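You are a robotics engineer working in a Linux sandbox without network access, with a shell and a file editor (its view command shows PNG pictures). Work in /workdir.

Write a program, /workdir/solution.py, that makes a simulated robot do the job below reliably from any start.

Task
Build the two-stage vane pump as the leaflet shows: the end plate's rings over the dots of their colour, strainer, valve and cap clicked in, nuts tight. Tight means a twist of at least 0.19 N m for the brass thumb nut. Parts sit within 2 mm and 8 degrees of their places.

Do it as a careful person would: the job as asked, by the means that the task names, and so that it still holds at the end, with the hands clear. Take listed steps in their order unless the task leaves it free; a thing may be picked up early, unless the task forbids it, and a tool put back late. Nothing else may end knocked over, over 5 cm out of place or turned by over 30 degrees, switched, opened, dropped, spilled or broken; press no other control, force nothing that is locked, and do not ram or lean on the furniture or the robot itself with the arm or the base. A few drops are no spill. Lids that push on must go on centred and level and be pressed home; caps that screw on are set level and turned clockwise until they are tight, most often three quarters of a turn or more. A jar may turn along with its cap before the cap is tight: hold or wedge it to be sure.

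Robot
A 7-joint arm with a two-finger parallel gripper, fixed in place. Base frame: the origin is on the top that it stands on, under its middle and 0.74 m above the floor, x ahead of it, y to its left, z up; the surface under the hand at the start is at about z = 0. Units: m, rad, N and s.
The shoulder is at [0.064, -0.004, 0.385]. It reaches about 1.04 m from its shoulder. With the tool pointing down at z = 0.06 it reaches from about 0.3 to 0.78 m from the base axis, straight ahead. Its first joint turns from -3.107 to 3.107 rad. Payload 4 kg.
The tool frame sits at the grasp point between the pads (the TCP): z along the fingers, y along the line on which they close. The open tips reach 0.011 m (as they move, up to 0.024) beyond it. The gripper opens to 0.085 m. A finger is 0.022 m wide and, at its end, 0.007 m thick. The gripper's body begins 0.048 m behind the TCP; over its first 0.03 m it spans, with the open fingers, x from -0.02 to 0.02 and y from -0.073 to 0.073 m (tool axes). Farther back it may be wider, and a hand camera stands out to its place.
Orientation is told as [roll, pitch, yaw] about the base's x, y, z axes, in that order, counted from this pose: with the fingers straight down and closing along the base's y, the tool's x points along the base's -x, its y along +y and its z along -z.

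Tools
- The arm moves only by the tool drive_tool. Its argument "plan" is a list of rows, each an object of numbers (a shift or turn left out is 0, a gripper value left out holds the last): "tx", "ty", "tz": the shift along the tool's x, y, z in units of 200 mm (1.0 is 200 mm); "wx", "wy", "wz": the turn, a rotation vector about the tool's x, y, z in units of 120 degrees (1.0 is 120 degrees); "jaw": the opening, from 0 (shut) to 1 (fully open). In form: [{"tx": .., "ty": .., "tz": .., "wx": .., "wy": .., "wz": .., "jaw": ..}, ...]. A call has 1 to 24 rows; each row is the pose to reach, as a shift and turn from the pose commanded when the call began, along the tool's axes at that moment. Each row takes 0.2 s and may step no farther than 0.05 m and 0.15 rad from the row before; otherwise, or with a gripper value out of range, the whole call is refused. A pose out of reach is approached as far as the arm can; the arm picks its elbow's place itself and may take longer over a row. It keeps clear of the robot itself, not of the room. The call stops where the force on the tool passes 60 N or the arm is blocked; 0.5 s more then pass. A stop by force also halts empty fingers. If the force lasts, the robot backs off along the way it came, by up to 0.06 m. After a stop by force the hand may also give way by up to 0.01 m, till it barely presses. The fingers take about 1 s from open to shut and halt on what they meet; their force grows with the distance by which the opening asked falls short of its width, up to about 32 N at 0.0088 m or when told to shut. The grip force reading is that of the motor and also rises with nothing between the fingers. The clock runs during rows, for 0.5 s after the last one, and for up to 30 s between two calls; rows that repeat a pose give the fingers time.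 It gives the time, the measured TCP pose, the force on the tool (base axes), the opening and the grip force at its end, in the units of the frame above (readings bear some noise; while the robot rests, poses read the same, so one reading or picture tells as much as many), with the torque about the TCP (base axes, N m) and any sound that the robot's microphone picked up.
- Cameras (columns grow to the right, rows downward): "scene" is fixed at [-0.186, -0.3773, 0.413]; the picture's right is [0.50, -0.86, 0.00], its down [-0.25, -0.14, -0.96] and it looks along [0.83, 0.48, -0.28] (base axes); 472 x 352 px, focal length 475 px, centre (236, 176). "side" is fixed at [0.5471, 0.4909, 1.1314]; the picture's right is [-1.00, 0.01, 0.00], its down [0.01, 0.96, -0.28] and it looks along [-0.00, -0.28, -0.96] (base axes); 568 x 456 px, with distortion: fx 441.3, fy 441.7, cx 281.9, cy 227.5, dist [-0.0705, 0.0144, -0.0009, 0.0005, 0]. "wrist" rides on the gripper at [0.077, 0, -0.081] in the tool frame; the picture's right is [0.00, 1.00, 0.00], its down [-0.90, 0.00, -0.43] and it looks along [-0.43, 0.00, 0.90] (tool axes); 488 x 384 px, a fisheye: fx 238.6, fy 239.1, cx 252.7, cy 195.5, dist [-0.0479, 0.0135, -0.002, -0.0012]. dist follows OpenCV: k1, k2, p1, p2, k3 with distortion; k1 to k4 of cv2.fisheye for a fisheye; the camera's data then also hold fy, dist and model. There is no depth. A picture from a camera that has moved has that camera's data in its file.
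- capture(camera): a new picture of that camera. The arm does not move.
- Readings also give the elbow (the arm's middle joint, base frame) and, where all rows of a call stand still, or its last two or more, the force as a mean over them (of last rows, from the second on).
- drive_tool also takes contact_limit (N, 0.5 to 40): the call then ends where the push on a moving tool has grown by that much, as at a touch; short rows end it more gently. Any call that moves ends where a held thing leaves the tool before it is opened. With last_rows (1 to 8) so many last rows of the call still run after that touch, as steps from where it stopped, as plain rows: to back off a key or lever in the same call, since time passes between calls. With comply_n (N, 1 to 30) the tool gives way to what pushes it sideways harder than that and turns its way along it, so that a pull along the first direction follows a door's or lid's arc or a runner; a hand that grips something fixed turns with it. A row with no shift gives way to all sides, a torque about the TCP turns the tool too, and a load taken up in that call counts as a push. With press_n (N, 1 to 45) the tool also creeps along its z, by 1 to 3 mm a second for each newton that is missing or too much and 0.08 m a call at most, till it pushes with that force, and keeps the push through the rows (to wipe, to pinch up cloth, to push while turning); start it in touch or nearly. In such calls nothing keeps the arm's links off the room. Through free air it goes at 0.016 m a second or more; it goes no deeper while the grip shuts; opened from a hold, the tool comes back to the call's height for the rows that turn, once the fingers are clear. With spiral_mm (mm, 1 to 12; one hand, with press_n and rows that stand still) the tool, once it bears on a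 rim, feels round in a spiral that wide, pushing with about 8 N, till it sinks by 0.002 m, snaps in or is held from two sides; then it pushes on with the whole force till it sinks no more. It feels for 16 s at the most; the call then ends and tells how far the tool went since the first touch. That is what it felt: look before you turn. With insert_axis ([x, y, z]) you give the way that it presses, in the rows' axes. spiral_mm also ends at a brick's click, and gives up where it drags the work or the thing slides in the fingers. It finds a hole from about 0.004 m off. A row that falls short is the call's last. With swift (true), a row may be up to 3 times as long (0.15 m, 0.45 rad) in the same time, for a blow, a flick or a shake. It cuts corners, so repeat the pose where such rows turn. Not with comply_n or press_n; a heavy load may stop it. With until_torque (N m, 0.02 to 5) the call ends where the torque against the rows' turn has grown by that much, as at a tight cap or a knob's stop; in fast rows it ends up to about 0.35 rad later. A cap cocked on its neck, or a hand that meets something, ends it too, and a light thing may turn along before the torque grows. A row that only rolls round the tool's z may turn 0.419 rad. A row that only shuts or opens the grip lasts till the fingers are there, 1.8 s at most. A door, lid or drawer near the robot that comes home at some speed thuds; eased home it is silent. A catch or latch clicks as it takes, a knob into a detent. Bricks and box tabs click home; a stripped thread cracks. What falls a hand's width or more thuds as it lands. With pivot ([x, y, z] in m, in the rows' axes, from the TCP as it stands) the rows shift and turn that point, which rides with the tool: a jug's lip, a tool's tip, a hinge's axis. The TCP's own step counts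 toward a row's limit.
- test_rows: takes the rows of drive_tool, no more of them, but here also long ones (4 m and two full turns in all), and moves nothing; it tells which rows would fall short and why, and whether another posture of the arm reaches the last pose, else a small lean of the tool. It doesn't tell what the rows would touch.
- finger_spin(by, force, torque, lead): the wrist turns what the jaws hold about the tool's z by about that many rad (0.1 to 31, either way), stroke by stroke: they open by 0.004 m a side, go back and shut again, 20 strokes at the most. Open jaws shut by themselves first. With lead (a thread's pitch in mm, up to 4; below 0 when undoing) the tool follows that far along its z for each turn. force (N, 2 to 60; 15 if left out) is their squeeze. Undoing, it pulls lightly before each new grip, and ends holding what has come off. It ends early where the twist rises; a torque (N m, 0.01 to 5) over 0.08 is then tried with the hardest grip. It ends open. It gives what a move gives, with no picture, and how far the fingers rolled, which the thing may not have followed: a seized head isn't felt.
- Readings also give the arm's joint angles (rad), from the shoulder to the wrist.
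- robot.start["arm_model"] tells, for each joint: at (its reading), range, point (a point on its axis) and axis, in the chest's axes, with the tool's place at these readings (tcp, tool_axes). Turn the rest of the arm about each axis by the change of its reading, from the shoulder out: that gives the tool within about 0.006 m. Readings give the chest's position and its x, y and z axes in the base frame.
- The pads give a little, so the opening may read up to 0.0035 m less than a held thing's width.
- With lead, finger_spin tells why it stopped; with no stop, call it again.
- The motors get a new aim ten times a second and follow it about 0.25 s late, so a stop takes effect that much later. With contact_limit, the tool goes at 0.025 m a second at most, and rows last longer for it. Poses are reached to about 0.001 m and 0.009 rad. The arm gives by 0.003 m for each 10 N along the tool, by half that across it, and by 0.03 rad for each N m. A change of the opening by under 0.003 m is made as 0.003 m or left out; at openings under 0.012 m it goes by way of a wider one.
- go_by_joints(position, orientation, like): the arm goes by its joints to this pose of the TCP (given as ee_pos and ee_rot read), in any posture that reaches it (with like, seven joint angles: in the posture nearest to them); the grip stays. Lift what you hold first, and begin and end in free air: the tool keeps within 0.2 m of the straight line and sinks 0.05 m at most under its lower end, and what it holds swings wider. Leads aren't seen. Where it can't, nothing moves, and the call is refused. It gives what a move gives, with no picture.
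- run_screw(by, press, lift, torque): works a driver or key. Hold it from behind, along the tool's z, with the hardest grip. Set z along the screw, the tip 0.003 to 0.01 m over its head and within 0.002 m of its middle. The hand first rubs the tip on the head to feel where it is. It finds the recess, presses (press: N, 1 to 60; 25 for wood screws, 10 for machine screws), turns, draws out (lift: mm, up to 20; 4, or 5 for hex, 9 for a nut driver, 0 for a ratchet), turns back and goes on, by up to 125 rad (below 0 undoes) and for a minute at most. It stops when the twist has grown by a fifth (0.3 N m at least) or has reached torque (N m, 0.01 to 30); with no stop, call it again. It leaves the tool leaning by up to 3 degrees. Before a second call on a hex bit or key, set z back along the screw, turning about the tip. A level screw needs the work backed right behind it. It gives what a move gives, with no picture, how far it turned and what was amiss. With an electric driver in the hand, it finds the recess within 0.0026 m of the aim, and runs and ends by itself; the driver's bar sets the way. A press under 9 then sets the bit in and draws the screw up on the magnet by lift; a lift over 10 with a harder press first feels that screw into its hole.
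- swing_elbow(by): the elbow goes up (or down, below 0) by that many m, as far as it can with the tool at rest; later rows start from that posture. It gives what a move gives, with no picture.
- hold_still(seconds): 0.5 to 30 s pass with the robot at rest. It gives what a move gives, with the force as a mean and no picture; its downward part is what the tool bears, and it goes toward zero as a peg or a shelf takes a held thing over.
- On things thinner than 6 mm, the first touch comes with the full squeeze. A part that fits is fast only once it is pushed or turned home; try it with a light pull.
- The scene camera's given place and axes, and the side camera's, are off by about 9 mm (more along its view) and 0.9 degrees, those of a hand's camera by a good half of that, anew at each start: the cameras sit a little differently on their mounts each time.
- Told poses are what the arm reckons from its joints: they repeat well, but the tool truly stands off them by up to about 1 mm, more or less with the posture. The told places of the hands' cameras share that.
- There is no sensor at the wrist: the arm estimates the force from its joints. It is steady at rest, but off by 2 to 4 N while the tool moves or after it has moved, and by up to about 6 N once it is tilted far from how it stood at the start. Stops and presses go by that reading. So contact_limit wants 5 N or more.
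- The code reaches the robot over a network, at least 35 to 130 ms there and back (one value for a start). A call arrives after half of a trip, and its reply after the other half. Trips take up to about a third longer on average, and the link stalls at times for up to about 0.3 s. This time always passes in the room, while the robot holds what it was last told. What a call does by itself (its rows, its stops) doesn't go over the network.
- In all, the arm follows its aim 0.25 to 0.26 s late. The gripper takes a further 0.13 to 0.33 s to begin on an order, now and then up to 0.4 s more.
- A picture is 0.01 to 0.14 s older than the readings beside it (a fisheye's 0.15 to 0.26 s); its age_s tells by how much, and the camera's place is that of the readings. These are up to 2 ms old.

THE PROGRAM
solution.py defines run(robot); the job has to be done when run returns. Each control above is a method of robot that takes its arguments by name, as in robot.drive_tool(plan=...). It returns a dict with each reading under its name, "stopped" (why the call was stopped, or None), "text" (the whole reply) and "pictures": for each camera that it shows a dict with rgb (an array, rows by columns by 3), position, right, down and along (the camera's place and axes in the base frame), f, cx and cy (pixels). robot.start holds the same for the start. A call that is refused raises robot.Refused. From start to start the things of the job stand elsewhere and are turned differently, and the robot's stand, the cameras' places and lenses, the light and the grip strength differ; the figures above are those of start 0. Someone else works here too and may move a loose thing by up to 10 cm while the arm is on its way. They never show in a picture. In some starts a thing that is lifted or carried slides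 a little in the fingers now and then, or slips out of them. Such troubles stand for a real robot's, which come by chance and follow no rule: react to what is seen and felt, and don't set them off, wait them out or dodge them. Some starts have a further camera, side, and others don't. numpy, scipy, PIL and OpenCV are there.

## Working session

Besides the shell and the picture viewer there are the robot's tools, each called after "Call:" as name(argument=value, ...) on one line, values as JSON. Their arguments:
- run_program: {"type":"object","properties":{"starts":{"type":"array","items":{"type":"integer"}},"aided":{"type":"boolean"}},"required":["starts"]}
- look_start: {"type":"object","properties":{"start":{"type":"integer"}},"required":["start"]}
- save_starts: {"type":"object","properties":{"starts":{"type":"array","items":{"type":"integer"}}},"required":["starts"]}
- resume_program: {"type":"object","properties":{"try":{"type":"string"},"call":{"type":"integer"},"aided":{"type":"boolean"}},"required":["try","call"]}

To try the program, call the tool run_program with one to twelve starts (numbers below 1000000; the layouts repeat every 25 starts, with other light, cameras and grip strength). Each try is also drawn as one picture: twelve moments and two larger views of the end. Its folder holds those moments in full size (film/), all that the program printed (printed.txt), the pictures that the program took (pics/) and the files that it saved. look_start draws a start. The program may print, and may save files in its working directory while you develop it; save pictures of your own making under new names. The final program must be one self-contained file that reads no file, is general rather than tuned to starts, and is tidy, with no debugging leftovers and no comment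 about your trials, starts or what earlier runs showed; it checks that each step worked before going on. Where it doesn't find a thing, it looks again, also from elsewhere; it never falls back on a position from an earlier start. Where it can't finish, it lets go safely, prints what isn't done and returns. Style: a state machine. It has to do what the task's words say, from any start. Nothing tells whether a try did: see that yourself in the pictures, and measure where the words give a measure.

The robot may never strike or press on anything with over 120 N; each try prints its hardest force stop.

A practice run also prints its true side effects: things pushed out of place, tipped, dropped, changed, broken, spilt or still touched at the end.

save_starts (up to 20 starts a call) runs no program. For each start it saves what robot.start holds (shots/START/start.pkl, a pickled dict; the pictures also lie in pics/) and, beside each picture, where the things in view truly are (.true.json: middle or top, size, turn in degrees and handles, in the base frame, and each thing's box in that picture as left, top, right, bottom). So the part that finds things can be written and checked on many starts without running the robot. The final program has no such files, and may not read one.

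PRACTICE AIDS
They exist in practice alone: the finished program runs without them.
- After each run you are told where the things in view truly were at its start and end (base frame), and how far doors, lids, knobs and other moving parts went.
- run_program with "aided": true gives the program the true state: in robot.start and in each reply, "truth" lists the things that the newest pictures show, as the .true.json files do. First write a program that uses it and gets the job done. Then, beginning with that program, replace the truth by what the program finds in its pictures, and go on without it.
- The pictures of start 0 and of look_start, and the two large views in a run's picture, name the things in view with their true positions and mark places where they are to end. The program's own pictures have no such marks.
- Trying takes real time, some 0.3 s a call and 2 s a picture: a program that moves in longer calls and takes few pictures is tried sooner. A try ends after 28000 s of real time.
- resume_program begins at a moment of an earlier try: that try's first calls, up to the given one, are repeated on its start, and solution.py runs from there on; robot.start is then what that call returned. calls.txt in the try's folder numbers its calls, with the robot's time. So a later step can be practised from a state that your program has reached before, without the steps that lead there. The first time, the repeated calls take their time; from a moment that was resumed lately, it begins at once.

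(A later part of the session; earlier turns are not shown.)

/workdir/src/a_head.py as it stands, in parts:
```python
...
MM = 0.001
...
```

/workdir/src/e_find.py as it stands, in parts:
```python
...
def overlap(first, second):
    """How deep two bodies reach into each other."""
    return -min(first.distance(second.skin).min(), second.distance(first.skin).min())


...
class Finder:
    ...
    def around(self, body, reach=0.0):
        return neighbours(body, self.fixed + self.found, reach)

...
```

```bash
cd /workdir && cat src/e_find.py; cat x_dev.py x_tab.py mk.py lg.sh t33.py t34.py t15.py
```

```text
# ---------------------------------------------------------------------------------------------
# Finding things
# ---------------------------------------------------------------------------------------------

def edge_field(image, floor):
    """Edge directions as (cos, sin) of twice their angle, scaled to one where they are strong."""
    image = image.reshape(*image.shape[:2], -1)
    along, across = (cv2.Sobel(image, -1, *order, scale=1 / 8).reshape(image.shape)
                     for order in ((1, 0), (0, 1)))
    edges = np.dstack([np.sum(along ** 2 - across ** 2, 2), np.sum(2 * along * across, 2)])
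    return edges / (np.linalg.norm(edges, axis=2, keepdims=True) + floor ** 2)


class Mosaic:
    """Several views laid over each other on level planes, in a frame that stands on the bench."""

    def __init__(self, views, frame, half, cell, screens=()):
        self.views, self.frame, self.cell, self.screens = views, frame, cell, screens
        self.low = -np.array(half)
        self.grid = plan_grid(self.low, half, cell).astype(np.float32)
        self.layers = {}

    def cell_of(self, points):
        return (points[..., :2] - self.low) / self.cell - 0.5

    def window(self, place, reach):
        centre = carry(inverse(self.frame), place)
        low, high = (np.maximum(self.cell_of(centre + side), 0).astype(int) for side in (-reach, reach))
        return slice(low[1], high[1]), slice(low[0], high[0])

    def screened(self, eye, height):
        """The cells of a plane that the screens hide from an eye."""
        mask = np.zeros(self.grid.shape[:2], np.uint8)
        for body in self.screens:
            for block in body.shape.solids:
                points = carry(inverse(self.frame) @ body.pose, block.hull)
                points = points[(points[:, 2] > height + 2 * MM) & (points[:, 2] < eye[2] - 20 * MM)]
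                if len(points):
                    points = eye + (points - eye) * (height - eye[2]) / (points[:, 2:] - eye[2])
                    cv2.fillConvexPoly(mask, cv2.convexHull(self.cell_of(points).astype(np.int32)), 1)
        return cv2.dilate(mask, np.ones((3, 3))) > 0

    def sightings(self, height):
        """For each view: its window in the grid, the pixels of those cells and their weights."""
        for view in self.views:
            eye = carry(inverse(self.frame), view.eye)
            window = self.window(view.eye, 1.3 * eye[2])
            cells = self.grid[window]
            if min(cells.shape[:2]) < 3:
                continue
            points = np.dstack([cells, np.full_like(cells[..., 0], height)])
            pixels = view.camera.project(carry((inverse(view.pose) @ self.frame).astype("f4"), points))
            weight = (eye[2] / np.linalg.norm(points - eye.astype("f4"), axis=2)) ** 5
            weight *= sample(view.usable.astype(np.float32), pixels) > 0.99
            yield view, window, pixels, weight * ~self.screened(eye, height)[window]

    def layer(self, height):
        """The edge field and the paints on the plane at about a height; zero where none sees it."""
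        level = round(height / (2 * self.cell))
        if level not in self.layers:
            sums = np.zeros((*self.grid.shape[:2], 3 + len(PAINTS)), np.float32)
            for view, window, pixels, weight in self.sightings(2 * self.cell * level):
                edges = edge_field(sample(view.tones, pixels), 0.03)
                values = np.dstack([edges, sample(view.paints, pixels), np.ones_like(weight)])
                sums[window] += weight[..., None] * values
            self.layers[level] = sums[..., :-1] / (sums[..., -1:] + 0.02)
        return self.layers[level]

    def matches(self, kind, pose, count, where=None):
        """The likeliest bodies of a kind that lie as at a pose, but shifted and turned.

        Each comes with a score for the outline and paint of a level cut near its top.
        """
        body = Body(kind, pose)
        height = cut_height(body)
        window = np.s_[:, :] if where is None else self.window(*where)
        layer = self.layer(height)[window]
        if min(layer.shape[:2]) < 3:
            return []
        paint = layer[..., 2 + paint_index(kind)]
        paint = (2 * paint + layer[..., 2]) / 3 if kind in PAINT_OF else paint
        planes = [np.ascontiguousarray(plane) for plane in (layer[..., 0], layer[..., 1], paint)]
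        best, turns = np.zeros(layer.shape[:2], np.float32), np.zeros(layer.shape[:2])
        for angle in search_angles(body, 2 * self.cell):
            kernels = cut_kernels(Body(kind, turn(z=angle) @ pose), height - 0.5 * MM, self.cell)
            score = sum(cv2.filter2D(plane, -1, kernel, borderType=cv2.BORDER_CONSTANT)
                        for plane, kernel in zip(planes, kernels))
            turns[score > best] = angle
            best = np.maximum(best, score)
        peaks = np.argwhere((best == ndimage.maximum_filter(best, 7)) & (best > 0.15))
        peaks = sorted(map(tuple, peaks), key=lambda cell: -best[cell])[:count]
        spots = [level_pose(*self.grid[window][cell], 0, turns[cell]) for cell in peaks]
        return [(best[cell], Body(kind, self.frame @ spot @ pose)) for cell, spot in zip(peaks, spots)]

    def clutter(self, known):
        """Points that look like something from every side, but belong to no known body."""
        found, below = [], True
        for height in np.arange(4, 110, 8) * MM:
            bench, seen = np.zeros((2, *self.grid.shape[:2]), np.float32)
            for view, window, pixels, weight in self.sightings(height):
                bench[window] += (weight > 0) * (sample(view.paints[..., 0].copy(), pixels) < 0.5)
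                seen[window] += weight > 0
            below = below & (seen > 1) & (bench == 0)
            solid = ndimage.binary_opening(below)
            shell = solid & ~ndimage.binary_erosion(solid, iterations=2)
            found.append(raised(self.grid[::2, ::2][shell[::2, ::2]], height))
        points = carry(self.frame, np.vstack(found))
        footprints = cKDTree(np.vstack([body.skin[:, :2] for body in known]))
        return points[footprints.query(points[:, :2])[0] > 12 * MM]


def paint_index(kind):
    return PAINTS.index(PAINT_OF.get(kind, "grey"))


def cut_height(body):
    """The height at which a body's outline looks most alike from all sides."""
    if body.kind in ROUND and attitude(body) == LYING:
        return body.middle[2]
    points = body.skin
    reach = np.linalg.norm((points - body.middle)[:, :2], axis=1)
    return 38 * MM if body.kind == "base" else points[reach > 0.98 * reach.max(), 2].max()


def search_angles(body, step):
    """The turns at which a body's outline differs by about a step."""
    if body.kind in ROUND and attitude(body) != LYING and not repeat_angle(body.kind):
        return [0.0]
    period = 2 * np.pi if body.kind in ONE_WAY_UP and attitude(body) == LYING else np.pi
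    return period * spread(period * body.shape.span, step, least=8)


def cut_kernels(body, height, cell):
    """Weights for the edge field and the paint round a body whose middle is over the origin."""
    reach = (np.ceil(body.shape.span / cell) + 4.5) * cell
    cells = plan_grid((-reach, -reach), (reach, reach), cell)
    outside = body.distance(np.dstack([cells, np.full_like(cells[..., 0], height)]))
    inside = (outside < 0).astype(np.float32)
    ring = cv2.dilate(inside, np.ones((7, 7))) - cv2.dilate(inside, np.ones((3, 3)))
    slope = edge_field(cv2.GaussianBlur(inside, (0, 0), 0.7), 0.25)
    slope /= 2 * np.linalg.norm(slope, axis=2).sum()
    return slope[..., 0], slope[..., 1], (inside / inside.sum() - ring / ring.sum()) / 2


def rest_poses(kind, height):
    """The poses in which a thing can rest at a height, with its middle over the origin."""
    poses = [np.eye(4)]
    if kind in ONE_WAY_UP & ROUND:
        poses.append(turn(x=np.pi))
    if kind in ROUND or kind in VANES:
        poses.append(turn(y=np.pi / 2))
    if kind in VANES or "stator" in kind:
        poses.append(turn(x=np.pi / 2))
    return [resting(kind, pose, height * UP) for pose in poses]


def best_views(body, views, others, count):
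    """The views that show most of a body, and largest."""
    points = body.skin[body.skin[:, 2] > body.middle[2] - 1 * MM]
    points = points[::1 + len(points) // 30]
    views = sorted(views, key=lambda view: np.linalg.norm(view.eye - body.middle))[:2 * count]
    merits = [view.sees(points, others).mean() / np.linalg.norm(view.eye - body.middle) ** 2
              for view in views]
    return [views[k] for k in np.argsort(merits)[::-1][:count] if merits[k] > 0.2 * max(merits)]


def paint_share(body, points, paint, views, others=()):
    """How much of what the views show of some points on a body has a paint."""
    shares = [np.zeros(1)]
    for view in views:
        hidden = body.shape.hides(points, carry(inverse(body.pose), view.eye))
        shown = carry(body.pose, points[~hidden])
        shown = shown[view.sees(shown, others)]
        if len(shown):
            shares.append(sample(view.paints, view.project(shown)[None])[0, :, PAINTS.index(paint)])
    return np.concatenate(shares).mean()


def red_side(body, points, views, others=()):
    """The side (1 or -1, along x) on which marks at mirrored points are red; 0 if it is unclear."""
    near, far = (paint_share(body, points * [side, 1, 1], "red", views, others) for side in (1, -1))
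    return int(np.sign(near - far)) if abs(near - far) > 0.1 else 0


def likeness(body, views, others):
    """How well a body's silhouette covers the patch of its paint in the views, from 0 to 1."""
    hits = total = 1e-3
    for view in views:
        distance = np.linalg.norm(view.eye - body.middle)
        reach = 1.15 * view.camera.focal * (body.shape.span + 8 * MM) / distance
        pixels = view.project(body.middle) + plan_grid(-reach, reach, reach[0] / 18).reshape(-1, 2)
        behind = view.at_height(pixels, -1 * MM)
        ways = (behind - view.eye) / np.linalg.norm(behind - view.eye, axis=1, keepdims=True)
        inside, rim, near = (body.hides(behind, view.eye, margin * MM) for margin in (-0.5, 1.5, 7))
        near[near] = view.sees(view.eye + distance * ways[near])
        total += 0.5 * np.sum(near & inside)
        near[near] = view.sees(view.eye + distance * ways[near], others)
        backed = near.copy()
        backed[near] = ~view.sees(behind[near], others)
        paints = sample(view.paints, pixels[None])[0]
        strange, own = paints[:, 0], paints[:, paint_index(body.kind)]
        if body.kind in PAINT_OF:
            hit, spill = np.where(backed, own, (own + strange) / 2), np.where(backed, own, strange)
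        else:
            hit, spill = np.where(backed, 0.6 * own, own), np.where(backed, 0, strange)
        hits += hit[near & inside].sum()
        total += 0.5 * np.sum(near & inside) + spill[near & ~rim].sum()
    return hits / (total + 10)


def neighbours(body, bodies, reach):
    return [other for other in bodies if other is not body
            and np.linalg.norm(other.middle - body.middle) < other.shape.span + body.shape.span + reach]


def overlap(first, second):
    """How deep two bodies reach into each other."""
    return -min(first.distance(second.skin).min(), second.distance(first.skin).min())


def locate_base(views, screens):
    """The body that is most like the pump's base in some views, and its fit."""
    centre = np.mean([view.eye for view in views], axis=0)
    mosaic = Mosaic(views, shift(*centre[:2]), (0.6, 0.6), 3 * MM, screens)
    found = [(0.0, None)]
    for _, match in mosaic.matches("base", np.eye(4), 3):
        for angle in (0, np.pi):
            base = Body("base", match.pose @ turn(z=angle))
            fit = refine(base, views, screens, doubt=(8, 8, 4, 1, 1, 5), rounds=(WIDE, WIDE, NARROW))
            face = base.shape.skin[np.abs(base.shape.skin[:, 2] - 30 * MM) < 9 * MM]
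            found.append((fit.support * paint_share(base, face, "teal", views, screens), base))
    return max(found, key=lambda f: f[0])


def locate_leaflet(views, base, screens):
    """The leaning leaflet that stands beside the base, and the support of its fit."""
    along = np.linspace(-0.2, 0.2, 9)
    paper = [(x, 0, z) for x in along for z in (0.012, 0.04, 0.1)]
    sides = [(x, 0, z) for x in (-0.22, 0.22) for z in (0.02, 0.04, 0.06)]
    lean = turn(x=-LEAFLET_LEAN)
    points = np.vstack([carry(lean, np.array(paper + sides)), [(x, -0.008, 0) for x in along]])
    weights = np.repeat([1 / len(paper), -0.5 / len(sides), -0.5 / len(along)], [len(paper), len(sides), len(along)])
    spots = raised(plan_grid((-0.2, 0.08), (0.2, 0.4), 8 * MM).reshape(-1, 2), 0.0)
    found = []
    for side, angle in itertools.product((0, np.pi), np.arange(-15, 16, 2.5) * DEG):
        frame = base.pose @ turn(z=side + angle)
        values = np.zeros((2, len(spots), len(points)))
        for view in views:
            pixels = view.project(carry(frame, spots[:, None] + points))
            shown = view.camera.shows(pixels) * sample(view.usable.astype(np.float32), pixels)
            values += shown * sample(view.paints, pixels)[..., 0], shown
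        score = (values[0] + 0.05) / (values[1] + 0.1) @ weights
        found.append((score.max(), frame @ shift(*spots[score.argmax()]) @ lean))
    leaflet = Body("leaflet", max(found, key=lambda f: f[0])[1])
    fit = refine(leaflet, views, screens, doubt=(10, 10, 0, 0, 0, 3), rounds=(WIDE, WIDE, NARROW))
    return fit.support, leaflet


TIERS = (("tall stator", "short stator", "middle plate", "end plate"),
         ("valve holder", "vane holder", "plate rest"), (*sorted(ROUND), *sorted(VANES)))
LEDGES = {"base": 8 * MM, "vane holder": 8 * MM, "valve holder": 8 * MM, "plate rest": 12 * MM}


class Finder:
    """Finds the loose things in a set of views, the large ones first."""

    def __init__(self, views, base, fixed):
        self.views, self.fixed, self.floor = views, fixed, base.pose[2, 3]
        self.coarse, self.fine = (Mosaic(views, base.pose, (0.62, 0.36), cell, fixed)
                                  for cell in (3 * MM, 1.5 * MM))
        self.found = []

    def find(self, kinds, hints=()):
        """The best bodies for a list of kinds that don't overlap; hints are tried as well."""
        kinds = list(kinds)
        for tier in TIERS:
            guesses = [Body(hint.kind, hint.pose) for hint in hints if hint.kind in tier]
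            for kind in tier:
                guesses += self.guesses(kind) if kind in kinds else []
            merits = [self.judge(body) for body in guesses]
            for merit, body in sorted(zip(merits, guesses), key=lambda pair: -pair[0]):
                least = 0.12 if body.kind == "plate rest" else 0.24
                if body.kind in kinds and merit > least and not self.collides(body):
                    body.merit = merit  # dev
                    kinds.remove(body.kind)
                    self.found.append(body)
        return self.found

    def guesses(self, kind):
        """Rough poses for a kind of thing: on the bench, on a ledge or on the plate rest."""
        small, places = kind in TIERS[2], [(0.0, None)]
        if small:
            places += [(LEDGES[body.kind], (body.middle, body.shape.radius))
                       for body in self.fixed + self.found if body.kind in LEDGES]
        elif kind.endswith("plate"):
            places.append((LEDGES["plate rest"], None))
        guesses = []
        for height, where in places:
            matches = [match for pose in rest_poses(kind, height)
                       for match in (self.fine if small else self.coarse).matches(kind, pose, 25, where)]
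            bodies = (body for _, body in sorted(matches, key=lambda match: -match[0])
                      if not self.collides(body, 4 * MM) and self.is_borne(body, 5 * MM))
            guesses += itertools.islice(bodies, 4 if where else 10)
        if kind == "plate rest":
            guesses += [Body(kind, plate.pose @ shift(0, side * 45 * MM, self.floor - plate.bottom))
                        for plate in self.found if plate.bottom > 6 * MM for side in (-1, 1)]
        return guesses

    def around(self, body, reach=0.0):
        return neighbours(body, self.fixed + self.found, reach)

    def collides(self, body, depth=3 * MM):
        return any(overlap(body, other) > depth for other in self.around(body))

    def touches(self, body, within):
        return any(overlap(body, other) > -within for other in self.around(body))

    def is_borne(self, body, within):
        return (body.bottom < self.floor + 2 * MM or body.kind.endswith("plate")
                or self.touches(body, within))

    def judge(self, body):
        """Fits a body to the views and tells how well its edges and its paint agree with them."""
        others = self.around(body, 80 * MM)
        views = best_views(body, self.views, others, 4)
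        loose = body.bottom > self.floor + 2 * MM
        rounds = ((4, 3, 2.5), NARROW)
        fit = refine(body, views, others, (3, 3, 2 * loose, 0, 0, 8), rounds)
        if body.kind == "end plate":
            side = red_side(body, RING_POINTS, views, others)
            body.pose = body.pose @ turn(z=np.pi * (side < 0)) if side else flipped(body.kind, body.pose)
            fit = refine(body, views, others, (1, 1, loose, 0, 0, 2), (NARROW,))
        if body.kind in TIERS[2] and self.touches(body, 1 * MM):
            tilted = Body(body.kind, body.pose)
            better = refine(tilted, views, others, (2, 2, 2, 8, 8, 8), rounds)
            if is_askew(tilted) and better.support > fit.support + 0.06:
                body.pose, fit = tilted.pose, better
        return fit.support * likeness(body, views, others) * self.is_borne(body, 2.5 * MM)
import pickle,os,time,traceback,json
np.set_printoptions(precision=2,suppress=True,linewidth=200)
MAXCALLS=1500; LEGS=open('legs.txt','w'); LOG=open('log.txt','w'); T0=time.time()
class Counted:
    def __init__(s,robot,n=0): s.r=robot; s.n=n; s.start=robot.start; s.Refused=robot.Refused; s.truth={}; s.all={}; s.last=robot.start; s.cpu=time.process_time(); s.limit=n+MAXCALLS
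    def __getattr__(s,k):
        f=getattr(s.r,k)
        def call(**a):
            o=f(**a); s.n+=1
            if k=='go_by_joints': print('   route-leg %.1fs'%(o['clock']-s.last['clock']-(time.process_time()-s.cpu)),np.array(o['joint angles'])-s.last['joint angles'],'miss %.2f'%np.abs(np.array(o['joint angles'])-a['like']).max(),file=LEGS,flush=True)
            if 'joint angles' in o: s.last=o; s.cpu=time.process_time()
            if s.n>s.limit: raise SystemError("call limit")
            if k=='capture' and o.get('truth'): s.truth=o['truth']; s.all.update({(t['name'],tuple(t['centre'])):t for t in s.truth})
            return o
        return call
def _say(self,*a): print(f"   [{self.robot.n} {self.arm.reply['clock']:.0f}s]",*a,file=LOG,flush=True)
def _entering(self,state):
    print(f"{state.__name__} [{self.robot.n} {self.arm.reply['clock']:.0f}s real {time.time()-T0:.0f} cpu {time.process_time():.0f}]",self.steps[0].kind if self.steps else '',file=LOG,flush=True)
    os.makedirs('st',exist_ok=True); r=self.robot; self.robot=self.arm.robot=None
    pickle.dump((state.__name__,{k:v for k,v in self.__dict__.items() if k not in('cal_views','views')}|{'views':[]}),open(f'st/{r.n}.pkl','wb')); self.robot=self.arm.robot=r
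def _extra(self):
    skip=('clock','ee_','ft_','finger_','joint','elbow','chest','mean force')
    return ' | '.join(l for l in self.arm.reply['text'].split('\n') if not l.startswith(skip))
NAMES={'steel spacer':'spacer','inlet strainer':'strainer','exhaust valve':'valve','shaft cap':'cap','brass thumb nut':'nut'}
def true_of(self,p):
    T=[t for t in self.robot.truth or [] if NAMES.get(t['name'],t['name'])==p.kind]
    if not T: return ''
    t=min(T,key=lambda t:np.linalg.norm(p.middle-t['centre'])); return 'true%s tilt %s'%(((t['centre']-p.middle)/MM).round(1),t['tilt'])
def _keep(self,view,name,fit,expected,merit=None):
    p=self.part; F=view.tool if name=='hand' else self.base.pose; e=Body(p.kind,expected)
    self.say(name,p.kind,'sup %.2f n %d'%(fit.support,fit.count),'' if merit is None else 'merit %.2f'%merit,((p.middle-e.middle)@F[:3,:3]/MM).round(1),(turn_of(p.pose@inverse(expected))@F[:3,:3]/DEG).round(1),true_of(self,p))
    os.makedirs('k',exist_ok=True)
    pickle.dump(dict(view=small(view),part=(p.kind,p.pose),expected=expected,base=self.base.pose,truth=self.robot.truth,others=[(b.kind,b.pose) for b in self.others(p)]),open(f'k/{self.robot.n:04d}_{name}_{p.kind.replace(" ","_")}.pkl','wb'))
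def _offset(self):
    e=(self.arm.tool@self.hold); t=self.transfer.target; return ((place_of(e)-place_of(t))@self.base.pose[:3,:3]/MM).round(1)
def _surveyed(self,views):
    want=[s.kind for s in self.steps]+list(TIERS[1])
    for b in self.things: want.remove(b.kind)
    self.say('surveyed',len(views),'missing',want,[f'{b.kind} {b.merit:.2f} {attitude(b)}' for b in self.things if b.merit<0.4 and b.kind!='plate rest' or attitude(b)!=STANDING and b.kind not in('valve','strainer')])
    pickle.dump(dict(views=[small(v) for v in views],base=self.base.pose,leaflet=self.leaflet.pose,built=[(b.kind,b.pose) for b in self.built],things=[(b.kind,b.pose) for b in self.things],clutter=self.clutter[0],truth=list(self.robot.all.values())),open(f'sur{self.surveys}.pkl','wb')); self.robot.all={}
Assembler.offset=_offset; Assembler.surveyed=_surveyed
def small(view): return dict(image=view.raw,tool=view.tool,gap=view.gap,cam=dict(view.camera.__dict__))
Assembler.say=_say; Assembler.entering=_entering; Assembler.extra=_extra; Assembler.keep=_keep
Shape.__reduce__=lambda s: (shape_named,(next(k for k,v in SHAPES.items() if v is s),))
def shape_named(k): return SHAPES[k]
def run(robot):
    register()
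    res=json.load(open('/workdir/resume.json')) if os.path.exists('/workdir/resume.json') else None
    try:
        if res and robot.start['clock']>0:
            name,d=pickle.load(open(f"/workdir/runs/{res[0]}/st/{res[1]}.pkl",'rb'))
            a=Assembler.__new__(Assembler); a.__dict__.update(d); a.robot=a.arm.robot=Counted(robot,res[1])
            if len(res)>2: exec(res[2])
            a.run(getattr(a,res[3] if len(res)>3 else name))
        else:
            a=Assembler(Counted(robot)); a.run()
    except Exception:
        traceback.print_exc(file=LOG); LOG.flush(); print('EXC',traceback.format_exc().strip().split('\n')[-1])

_vinit=View.__init__
def _vi(self,camera,picture,gap): _vinit(self,camera,picture,gap); self.raw=picture['rgb']
View.__init__=_vi
TAB={(0.3733, 0.365, 0.3163): [0.517, 0.178, -2.347], (0.4713, -0.026, 0.3999): [0.485, 0.199, -2.359], (0.2545, 0.4751, 0.3045): [0.487, 0.143, -2.375], (0.4247, -0.339, 0.3308): [0.24, -0.521, 2.355], (0.4227, 0.1607, 0.3886): [0.48, 0.133, -2.354], (0.3487, 0.3607, 0.3994): [0.455, 0.097, -2.349], (0.5543, -0.1492, 0.3141): [0.489, 0.133, -2.35], (0.4547, 0.0682, 0.3938): [0.51, 0.161, -2.357], (0.5376, 0.0775, 0.3358): [0.551, 0.203, -2.342], (0.4806, 0.1535, 0.3222): [0.556, 0.206, -2.349], (0.5074, 0.1955, 0.356): [0.559, 0.206, -2.356], (0.3403, 0.3094, 0.3896): [0.555, 0.209, -2.393], (0.2696, 0.3721, 0.3441): [0.556, 0.2, -2.356], (0.3076, 0.4061, 0.3935): [0.443, 0.104, -2.316], (0.4386, -0.0137, 0.3915): [0.519, 0.171, -2.354], (0.4069, 0.348, 0.3397): [0.483, 0.206, -2.356], (0.4977, -0.0255, 0.3293): [0.524, 0.162, -2.343], (0.4538, 0.074, 0.3906): [0.521, 0.162, -2.359], (0.4185, -0.1904, 0.3993): [0.482, 0.127, -2.349], (0.4577, -0.2934, 0.3928): [0.413, 0.058, -2.33], (0.4584, -0.0359, 0.3983): [0.49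, 0.209, -2.367], (0.491, -0.2525, 0.3517): [0.525, 0.159, -2.352], (0.2756, 0.4379, 0.3536): [0.45, 0.101, -2.366], (0.4724, -0.2608, 0.3342): [0.542, -0.251, 3.14], (0.2222, 0.3708, 0.3908): [0.486, 0.201, -2.338]}
import sys,types
def register():
    m=types.ModuleType(Body.__module__); m.__dict__.update(globals()); sys.modules[Body.__module__]=m
import glob,sys,symtable,builtins,re
# usage: mk.py [extra files]  -> solution.py ; with no extras the "# dev" lines are left out
src=''.join(open(f).read() for f in sorted(glob.glob('/workdir/src/[a-w]_*.py')))
if len(sys.argv)==1: src=''.join(l for l in src.splitlines(True) if not l.rstrip().endswith('# dev'))
for f in sys.argv[1:]: src+='\n'+open(f).read()
open('/workdir/solution.py','w').write(src.rstrip()+'\n')
top=symtable.symtable(src,'s','exec'); known={s.get_name() for s in top.get_symbols() if s.is_assigned() or s.is_imported() or s.is_namespace()}|set(dir(builtins))
def walk(t):
    for s in t.get_symbols():
        if s.is_global() and s.is_referenced() and s.get_name() not in known: print('UNDEFINED',s.get_name(),'in',t.get_name())
    for c in t.get_children(): walk(c)
walk(top)
defs=set(re.findall(r'def (\w+)',src))|set(re.findall(r'\.(\w+)(?=[\w., \[\]]*=[^=])',src))|set(re.findall(r'^    (\w+):',src,re.M))
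for n in set(re.findall(r'(?:self|arm|bench)\.(\w+)',src))-defs-{'__dict__'}: print('ATTR?',n)
#!/bin/bash
# usage: lg.sh run [from-line] [count] [width]
sed -e 's/stopped in row [0-9]*: the force on the tool changed by as much as was asked; the commanded pose now lies on the row.s line, as far along as the tool got/TOUCH/g' -e 's/; the commanded pose is now the measured one//' -e 's/  */ /g' /workdir/runs/$1*/log.txt | grep -v -e '] route' -e '^\(approach\|grasp\|bring\|insert\|check\|set_down\) ' | tail -n +${2:-1} | head -${3:-70} | cut -c1-${4:-230}
from dev import *
for s in map(int,sys.argv[1:]):
  cal,sur,B,L,th=data(s); t0=time.process_time()
  F=Finder(cal[3:]+sur,B,[B,L,Body('robot stand',np.eye(4))]); kinds=[st.kind for st in leaflet_steps()]+list(TIERS[1])
  found=F.find(kinds); o=[]
  for b in found:
      kinds.remove(b.kind); T=[t for t in th if t.kind==b.kind]; t=min(T,key=lambda t:np.linalg.norm(b.middle-t.t['centre'])) if T else None
      d=np.linalg.norm(b.middle-t.t['centre'])/MM if t else 0
      tilt=np.degrees(np.arccos(b.pose[2,2])); bad=t and (d>2.5 or abs(tilt-t.t['tilt'])>4 or (repeat_angle(b.kind) and abs(wrap(yaw_of(b.pose)/DEG-t.t['yaw'],repeat_angle(b.kind)/DEG))>3))
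      if bad or b.merit<0.42: o.append(f"{b.kind} {b.merit:.2f}"+(f" d{d:.0f} tilt{tilt:.0f}/{t.t['tilt']} yaw{wrap(yaw_of(b.pose)/DEG-t.t['yaw'],360):.0f}" if bad else ''))
  cl=F.coarse.clutter(F.fixed+found)
  print(s,'%.0fs'%(time.process_time()-t0),'missing',kinds,'clutter',len(cl),'; '.join(o),flush=True)
  pickle.dump(dict(base=B.pose,leaflet=L.pose,things=[(b.kind,b.pose) for b in found],clutter=cl),open(f'v/scene{s}.pkl','wb'))
from dev import *
def setup(s,upto):
    d=pickle.load(open(f'v/scene{s}.pkl' if str(s).isdigit() else s,'rb'))
    a=Assembler.__new__(Assembler); a.stand=Body('robot stand',np.eye(4)); a.base=Body('base',d['base']); a.built=[]; a.steps=leaflet_steps(); a.part=None; a.plans=0
    a.leaflet=Body('leaflet',d['leaflet']); a.things=[Body(*t) for t in d['things']]; a.clutter=[d['clutter']]; a.floor=d['base'][2,3]; a.say=print
    for i in range(upto):
        st=a.steps.pop(0); a.built.append(Body(st.kind,a.seat_of(st)))
        a.things.remove(min((b for b in a.things if b.kind==st.kind),key=lambda b:apart(b.pose,a.base.pose)))
    return a
def plot(a):
    im=np.zeros((400,680,3),'u1'); F=inverse(a.base.pose)
    def dots(P,c):
        for x,y,z in carry(F,P): cv2.circle(im,(int(340+x*540),int(220-y*540)),0,c(z),-1)
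    dots(a.clutter[0],lambda z:(0,0,int(80+1500*z)))
    for b in [a.stand]+a.others(): dots(b.skin,lambda z:(0,255,255) if b.kind==a.steps[0].kind else (170,170,170))
    return im
if __name__=='__main__':
  ims=[]
  for s,k in ((1,6),(8,7),(16,14)):
    a=setup(s,k); ims.append(plot(a))
    for p in [b for b in a.things if b.kind==a.steps[0].kind]:
        near=sorted((round(1e3*b.distance(p.skin).min()),b.kind) for b in a.others(p))[:3]
        print(s,p.kind,'r %.2f'%outreach(p.middle),carry(inverse(a.base.pose),p.middle)/MM,attitude(p),is_askew(p),'bottom %.1f'%(p.bottom/MM),'yaw-bearing %.0f'%(wrap(yaw_of(p.pose)-bearing(p.middle),np.pi)/DEG),near,'clutter %.0f'%(1e3*p.distance(a.clutter[0]).min()))
  sheet(ims,2,'v/a.png')
from dev import *
def test(s,verbose):
    d=pickle.load(open(f'v/scene{s}.pkl' if s.isdigit() else s,'rb'))
    a=Assembler.__new__(Assembler); a.stand=Body('robot stand',np.eye(4)); a.base=Body('base',d['base']); a.built=[]; a.steps=leaflet_steps(); a.part=None; a.plans=0
    a.leaflet=Body('leaflet',d['leaflet']); a.things=[Body(*t) for t in d['things']]; a.clutter=[d['clutter']]; a.floor=d['base'][2,3]
    a.say=print; out=[]; n=0; T0=time.process_time()
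    while a.steps:
        t0=time.process_time(); st=a.steps[0]; n+=1; a.plans=0
        try:
            if n>4: raise Trouble('LOOP '+st.kind)
            nxt=a.choose()
        except Trouble as e: out.append(f'!!{e} {time.process_time()-t0:.0f}s'); a.steps.pop(0); n=0; continue
        p=a.part; dt=time.process_time()-t0; dt=f' ({dt:.0f}s)' if dt>3 else ''
        if nxt==a.drag: out.append(f'{p.kind} r{outreach(p.middle):.2f} drag {np.linalg.norm(a.pull.way):.2f} lean {np.arcsin(a.pull.hook[2,0])/DEG:.0f}{dt}'); p.pose=shift(*a.pull.way)@p.pose; continue
        tr=a.transfer; T=p.pose@inverse(tr.hold); U=tr.target@inverse(tr.hold); l1,l2=np.arcsin(T[2,0])/DEG,np.arcsin(U[2,0])/DEG
        if verbose: print(p.kind,tr.goal.on_pump,'r %.2f'%outreach(p.middle),'hold',place_of(tr.hold)/MM,'lean %.0f %.0f'%(l1,l2),'yaw %.0f'%(wrap(yaw_of(U)-a.far_yaw())/DEG),joints_for(T),dt)
        if not tr.goal.on_pump or abs(l1)>1 or dt: out.append(f"{p.kind} {'' if tr.goal.on_pump else attitude(Body(p.kind,tr.target))[0].upper()}{l1:.0f}/{l2:.0f}{dt}")
        p.pose=tr.target
        if tr.goal.on_pump: p.pose=shift(z=-st.fall*MM)@p.pose; a.things.remove(p); a.built.append(p); a.steps.pop(0); n=0
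    print(s,'%.0fs'%(time.process_time()-T0),'; '.join(out),flush=True)
for s in sys.argv[1:]: test(s,len(sys.argv)==2)
```

```bash
cd /workdir && python3 - <<'E'
import re
p='src/e_find.py'; s=open(p).read()
s=s.replace('''        return any(overlap(body, other) > depth for other in self.around(body))
''','''        return any(overlap(body, other) > min(depth, 0.6 * body.shape.half.min())
                   for other in self.around(body))
''')
open(p,'w').write(s)
E
git status >/dev/null 2>&1 || (git init -q . && printf 'runs/\nshots/\nv/\nstart0/\n*.pkl\n__pycache__/\n' > .gitignore); git add -A src *.py lg.sh >/dev/null 2>&1; git -c user.name=a -c user.email=a@b commit -qm "state" ; python3 mk.py x_tab.py x_dev.py; ls
```

```text
ATTR? astype
bases.json
dev.py
kv.py
lg.sh
lib0.py
mk.py
pics
runs
sheet.py
shots
solution.py
src
start0
t1.py
t10.py
t11.py
t12.py
t13.py
t14.py
t15.py
t16.py
t17.py
t18.py
t19.py
t2.py
t20.py
t21.py
t22.py
t23.py
t24.py
t25.py
t26.py
t27.py
t28.py
t29.py
t3.py
t30.py
t31.py
t32.py
t33.py
t34.py
t4.py
t5.py
t6.py
t7.py
t8.py
t9.py
tr.py
und.py
v
x_aid.py
x_col2.py
x_collect.py
x_dev.py
x_exp.py
x_tab.pybash: git: command not found
bash: git: command not found
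```

```bash
cd /workdir && mkdir -p old && mv t[0-9].py t1[0-46-9].py t2[0-9].py t3[012].py tr.py und.py x_collect.py x_exp.py old/ && python3 - <<'E'
p='src/e_find.py'; s=open(p).read()
s=s.replace('''        return any(overlap(body, other) > min(depth, 0.6 * body.shape.half.min())
                   for other in self.around(body))
''','''        return any(overlap(body, other) > depth or np.linalg.norm(body.middle - other.middle) < 5 * MM
                   for other in self.around(body))
''')
open(p,'w').write(s)
E
python3 mk.py x_tab.py x_dev.py; grep -n import dev.py; cp -r src old/src_019
```

```text
ATTR? astype
1:import glob,pickle,sys,time,importlib
3:from sheet import sheet
4:from tr import truth
24:import json
```

Call:
run_program(starts=[19,6,2,24], aided=true)

```text
start 19: the program ran to its end; ended at 1317 s after 553 calls; force stops 0; side effects: none; picture: runs/020_start19/film.png
truly, at the start (base frame, m): tall stator middle [0.56, 0.058, 0.015], turned 77.0 degrees; tall rotor middle [0.559, 0.372, 0.015], turned 84.0 degrees; tall vane middle [0.482, 0.303, 0.023], turned -141.0 degrees; tall vane middle [0.458, 0.284, 0.023], turned -141.0 degrees; middle plate middle [0.297, -0.085, 0.016], turned -135.0 degrees; short stator middle [0.715, 0.18, 0.009], turned 136.0 degrees; short rotor middle [0.385, 0.153, 0.009], turned -49.0 degrees; short vane middle [0.483, -0.052, 0.009], turned -51.0 degrees; short vane middle [0.435, 0.356, 0.009], turned -140.0 degrees; end plate middle [0.361, -0.149, 0.017], turned -135.0 degrees; steel spacer middle [0.4, -0.215, 0.008], turned -180.0 degrees; steel spacer middle [0.237, -0.295, 0.008], turned 17.0 degrees; inlet strainer middle [0.456, -0.017, 0.009], turned 174.0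 degrees; exhaust valve middle [0.417, -0.063, 0.009], turned -121.0 degrees; shaft cap middle [0.502, -0.09, 0.009], turned 2.0 degrees; brass thumb nut middle [0.293, -0.22, 0.007], turned 144.0 degrees
truly, at the end (base frame, m): tall stator middle [0.417, 0.064, 0.053], turned 45.0 degrees; tall rotor middle [0.415, 0.066, 0.053], turned 45.0 degrees; tall vane middle [0.404, 0.054, 0.053], turned -136.0 degrees; tall vane middle [0.425, 0.076, 0.053], turned -134.0 degrees; middle plate middle [0.417, 0.063, 0.072], turned 45.0 degrees; short stator middle [0.417, 0.064, 0.085], turned -135.0 degrees; short rotor middle [0.415, 0.065, 0.085], turned -135.0 degrees; short vane middle [0.426, 0.076, 0.085], turned 45.0 degrees; short vane middle [0.405, 0.055, 0.085], turned -139.0 degrees; end plate middle [0.417, 0.064, 0.099], turned -135.0 degrees; steel spacer middle [0.45, 0.097, 0.112], turned -75.0 degrees; steel spacer middle [0.385, 0.031, 0.112], turned 123.0 degrees; inlet strainer middle [0.435, 0.082, 0.107], turned -105.0 degrees; exhaust valve middle [0.399, 0.046, 0.107], turned -97.0 degrees; shaft cap middle [0.417, 0.064, 0.108], turned 61.0 degrees; brass thumb nut middle [0.45, 0.096, 0.127], turned -160.0 degrees
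approach: the tall rotor isn't where it was

start 6: the program ran to its end; ended at 1107 s after 655 calls; force stops 2, the hardest at 81 N; side effects: none; picture: runs/020_start6/film.png
truly, at the start (base frame, m): tall stator middle [0.739, 0.202, 0.015], turned -40.0 degrees; tall rotor middle [0.499, 0.467, 0.015], turned -66.0 degrees; tall vane middle [0.485, 0.349, 0.023], turned -107.0 degrees; tall vane middle [0.476, 0.321, 0.023], turned -107.0 degrees; middle plate middle [0.359, -0.056, 0.016], turned -115.0 degrees; short stator middle [0.725, 0.348, 0.009], turned 143.0 degrees; short rotor middle [0.621, 0.301, 0.009], turned -11.0 degrees; short vane middle [0.561, 0.405, 0.009], turned -173.0 degrees; short vane middle [0.689, 0.302, 0.009], turned 45.0 degrees; end plate middle [0.44, -0.094, 0.017], turned -115.0 degrees; steel spacer middle [0.571, 0.077, 0.008], turned 149.0 degrees; steel spacer middle [0.319, 0.191, 0.008], turned -3.0 degrees; inlet strainer middle [0.688, 0.091, 0.009], turned -77.0 degrees; exhaust valve middle [0.603, 0.205, 0.009], turned -39.0 degrees; shaft cap middle [0.52, 0.208, 0.017], turned -144.0 degrees; brass thumb nut middle [0.37, 0.21, 0.007], turned -123.0 degrees
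truly, at the end (base frame, m): tall stator middle [0.488, 0.134, 0.053], turned 45.0 degrees; tall rotor middle [0.486, 0.136, 0.053], turned -139.0 degrees; tall vane middle [0.475, 0.126, 0.053], turned -141.0 degrees; tall vane middle [0.498, 0.146, 0.053], turned -137.0 degrees; middle plate middle [0.488, 0.135, 0.072], turned -135.0 degrees; short stator middle [0.488, 0.134, 0.085], turned -135.0 degrees; short rotor middle [0.486, 0.136, 0.085], turned 41.0 degrees; short vane middle [0.475, 0.126, 0.085], turned -137.0 degrees; short vane middle [0.498, 0.147, 0.085], turned 43.0 degrees; end plate middle [0.702, 0.079, 0.005], turned -119.0 degrees; steel spacer middle [0.571, 0.077, 0.008], turned 149.0 degrees; steel spacer middle [0.319, 0.191, 0.008], turned -3.0 degrees; inlet strainer middle [0.633, 0.089, 0.009], turned 121.0 degrees; exhaust valve middle [0.603, 0.205, 0.009], turned -39.0 degrees; shaft cap middle [0.494, 0.142, 0.104], turned -31.0 degrees; brass thumb nut middle [0.37, 0.21, 0.007], turned -123.0 degrees
bring: the arm was stopped on its way
grasp: the short rotor didn't come up
click: the cap doesn't click in
click: the cap doesn't click in
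click: the cap doesn't click in
click: the cap doesn't click in
click: the cap doesn't click in
click: the cap doesn't click in
click: the cap doesn't click in
click: the cap doesn't click in
Not done: cap, valve, strainer, spacer, spacer, nut, nut

start 2: the program ran to its end; ended at 597 s after 385 calls; force stops 0; side effects: none; picture: runs/020_start2/film.png
truly, at the start (base frame, m): tall stator middle [0.482, 0.46, 0.015], turned -129.0 degrees; tall rotor middle [0.383, 0.15, 0.015], turned 18.0 degrees; tall vane middle [0.561, 0.334, 0.023], turned -127.0 degrees; middle plate middle [0.359, -0.017, 0.016], turned -145.0 degrees; short stator middle [0.677, 0.4, 0.009], turned -132.0 degrees; short rotor middle [0.683, 0.089, 0.009], turned -27.0 degrees; short vane middle [0.52, 0.049, 0.009], turned 117.0 degrees; end plate middle [0.411, -0.091, 0.017], turned -145.0 degrees; steel spacer middle [0.267, 0.196, 0.008], turned -75.0 degrees; steel spacer middle [0.54, 0.076, 0.008], turned 7.0 degrees; inlet strainer middle [0.47, 0.328, 0.009], turned -62.0 degrees; exhaust valve middle [0.484, -0.032, 0.009], turned -33.0 degrees; shaft cap middle [0.421, 0.053, 0.014], turned 135.0 degrees; brass thumb nut middle [0.358, -0.222, 0.007], turned -150.0 degrees; brass thumb nut middle [0.249, -0.119, 0.007], turned -2.0 degrees; vane holder middle [0.534, 0.298, 0.007], turned -127.0 degrees
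truly, at the end (base frame, m): tall stator middle [0.488, 0.134, 0.053], turned -135.0 degrees; middle plate middle [0.488, 0.134, 0.072], turned -135.0 degrees; short stator middle [0.488, 0.134, 0.085], turned -135.0 degrees; short rotor middle [0.486, 0.136, 0.085], turned 49.0 degrees; end plate middle [0.488, 0.134, 0.099], turned -135.0 degrees; steel spacer middle [0.267, 0.196, 0.008], turned -75.0 degrees; steel spacer middle [0.54, 0.076, 0.008], turned 7.0 degrees; inlet strainer middle [0.47, 0.328, 0.009], turned -62.0 degrees; exhaust valve middle [0.484, -0.032, 0.009], turned -33.0 degrees; shaft cap middle [0.394, 0.251, 0.009], turned -125.0 degrees; brass thumb nut middle [0.358, -0.222, 0.007], turned -150.0 degrees; brass thumb nut middle [0.249, -0.119, 0.007], turned -2.0 degrees
approach: the tall rotor isn't where it was
bring: there is no free way
bring: there is no free way
bring: there is no free way
bring: there is no free way
bring: there is no free way
bring: there is no free way
bring: there is no free way
bring: there is no free way
retreat: there is no free way
retreat: there is no free way
Not done: cap, valve, strainer, spacer, spacer, nut, nut

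start 24: the program ran to its end; ended at 682 s after 354 calls; force stops 0; side effects: none; picture: runs/020_start24/film.png
truly, at the start (base frame, m): tall stator middle [0.703, 0.296, 0.015], turned 45.0 degrees; tall rotor middle [0.624, 0.145, 0.015], turned 84.0 degrees; tall vane middle [0.525, 0.441, 0.023], turned -126.0 degrees; tall vane middle [0.508, 0.417, 0.023], turned -126.0 degrees; middle plate middle [0.374, 0.044, 0.016], turned -127.0 degrees; short stator middle [0.562, 0.556, 0.009], turned -122.0 degrees; short rotor middle [0.366, 0.263, 0.009], turned 119.0 degrees; short vane middle [0.604, 0.301, 0.009], turned -160.0 degrees; short vane middle [0.444, 0.297, 0.009], turned -31.0 degrees; end plate middle [0.446, -0.009, 0.017], turned -127.0 degrees; steel spacer middle [0.488, 0.127, 0.008], turned -26.0 degrees; steel spacer middle [0.166, 0.075, 0.008], turned 165.0 degrees; inlet strainer middle [0.592, 0.049, 0.009], turned -89.0 degrees; exhaust valve middle [0.314, 0.333, 0.009], turned -4.0 degrees; shaft cap middle [0.235, 0.317, 0.009], turned -97.0 degrees; brass thumb nut middle [0.432, -0.15, 0.007], turned 107.0 degrees
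truly, at the end (base frame, m): tall stator middle [0.488, 0.205, 0.053], turned 45.0 degrees; tall rotor middle [0.486, 0.207, 0.053], turned 45.0 degrees; tall vane middle [0.513, 0.432, 0.017], turned -39.0 degrees; tall vane middle [0.497, 0.218, 0.053], turned -136.0 degrees; middle plate middle [0.374, 0.044, 0.016], turned -127.0 degrees; short stator middle [0.562, 0.556, 0.009], turned -122.0 degrees; short rotor middle [0.366, 0.263, 0.009], turned 119.0 degrees; short vane middle [0.604, 0.301, 0.009], turned -160.0 degrees; short vane middle [0.444, 0.297, 0.009], turned -31.0 degrees; end plate middle [0.446, -0.009, 0.017], turned -127.0 degrees; steel spacer middle [0.488, 0.127, 0.008], turned -26.0 degrees; steel spacer middle [0.166, 0.075, 0.008], turned 165.0 degrees; inlet strainer middle [0.592, 0.049, 0.009], turned -89.0 degrees; exhaust valve middle [0.314, 0.333, 0.009], turned -4.0 degrees; shaft cap middle [0.235, 0.317, 0.009], turned -97.0 degrees; brass thumb nut middle [0.432, -0.15, 0.007], turned 107.0 degrees
grasp: the tall vane didn't come up
approach: the tall vane isn't where it was
approach: the tall vane isn't where it was
approach: the tall vane isn't where it was
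choose: the tall vane can't be grasped
choose: the tall vane can't be grasped
choose: the tall vane can't be grasped
Not done: tall vane, middle plate, short rotor, short stator, short vane, short vane, end plate, cap, valve, strainer, spacer, spacer, nut, nut
```

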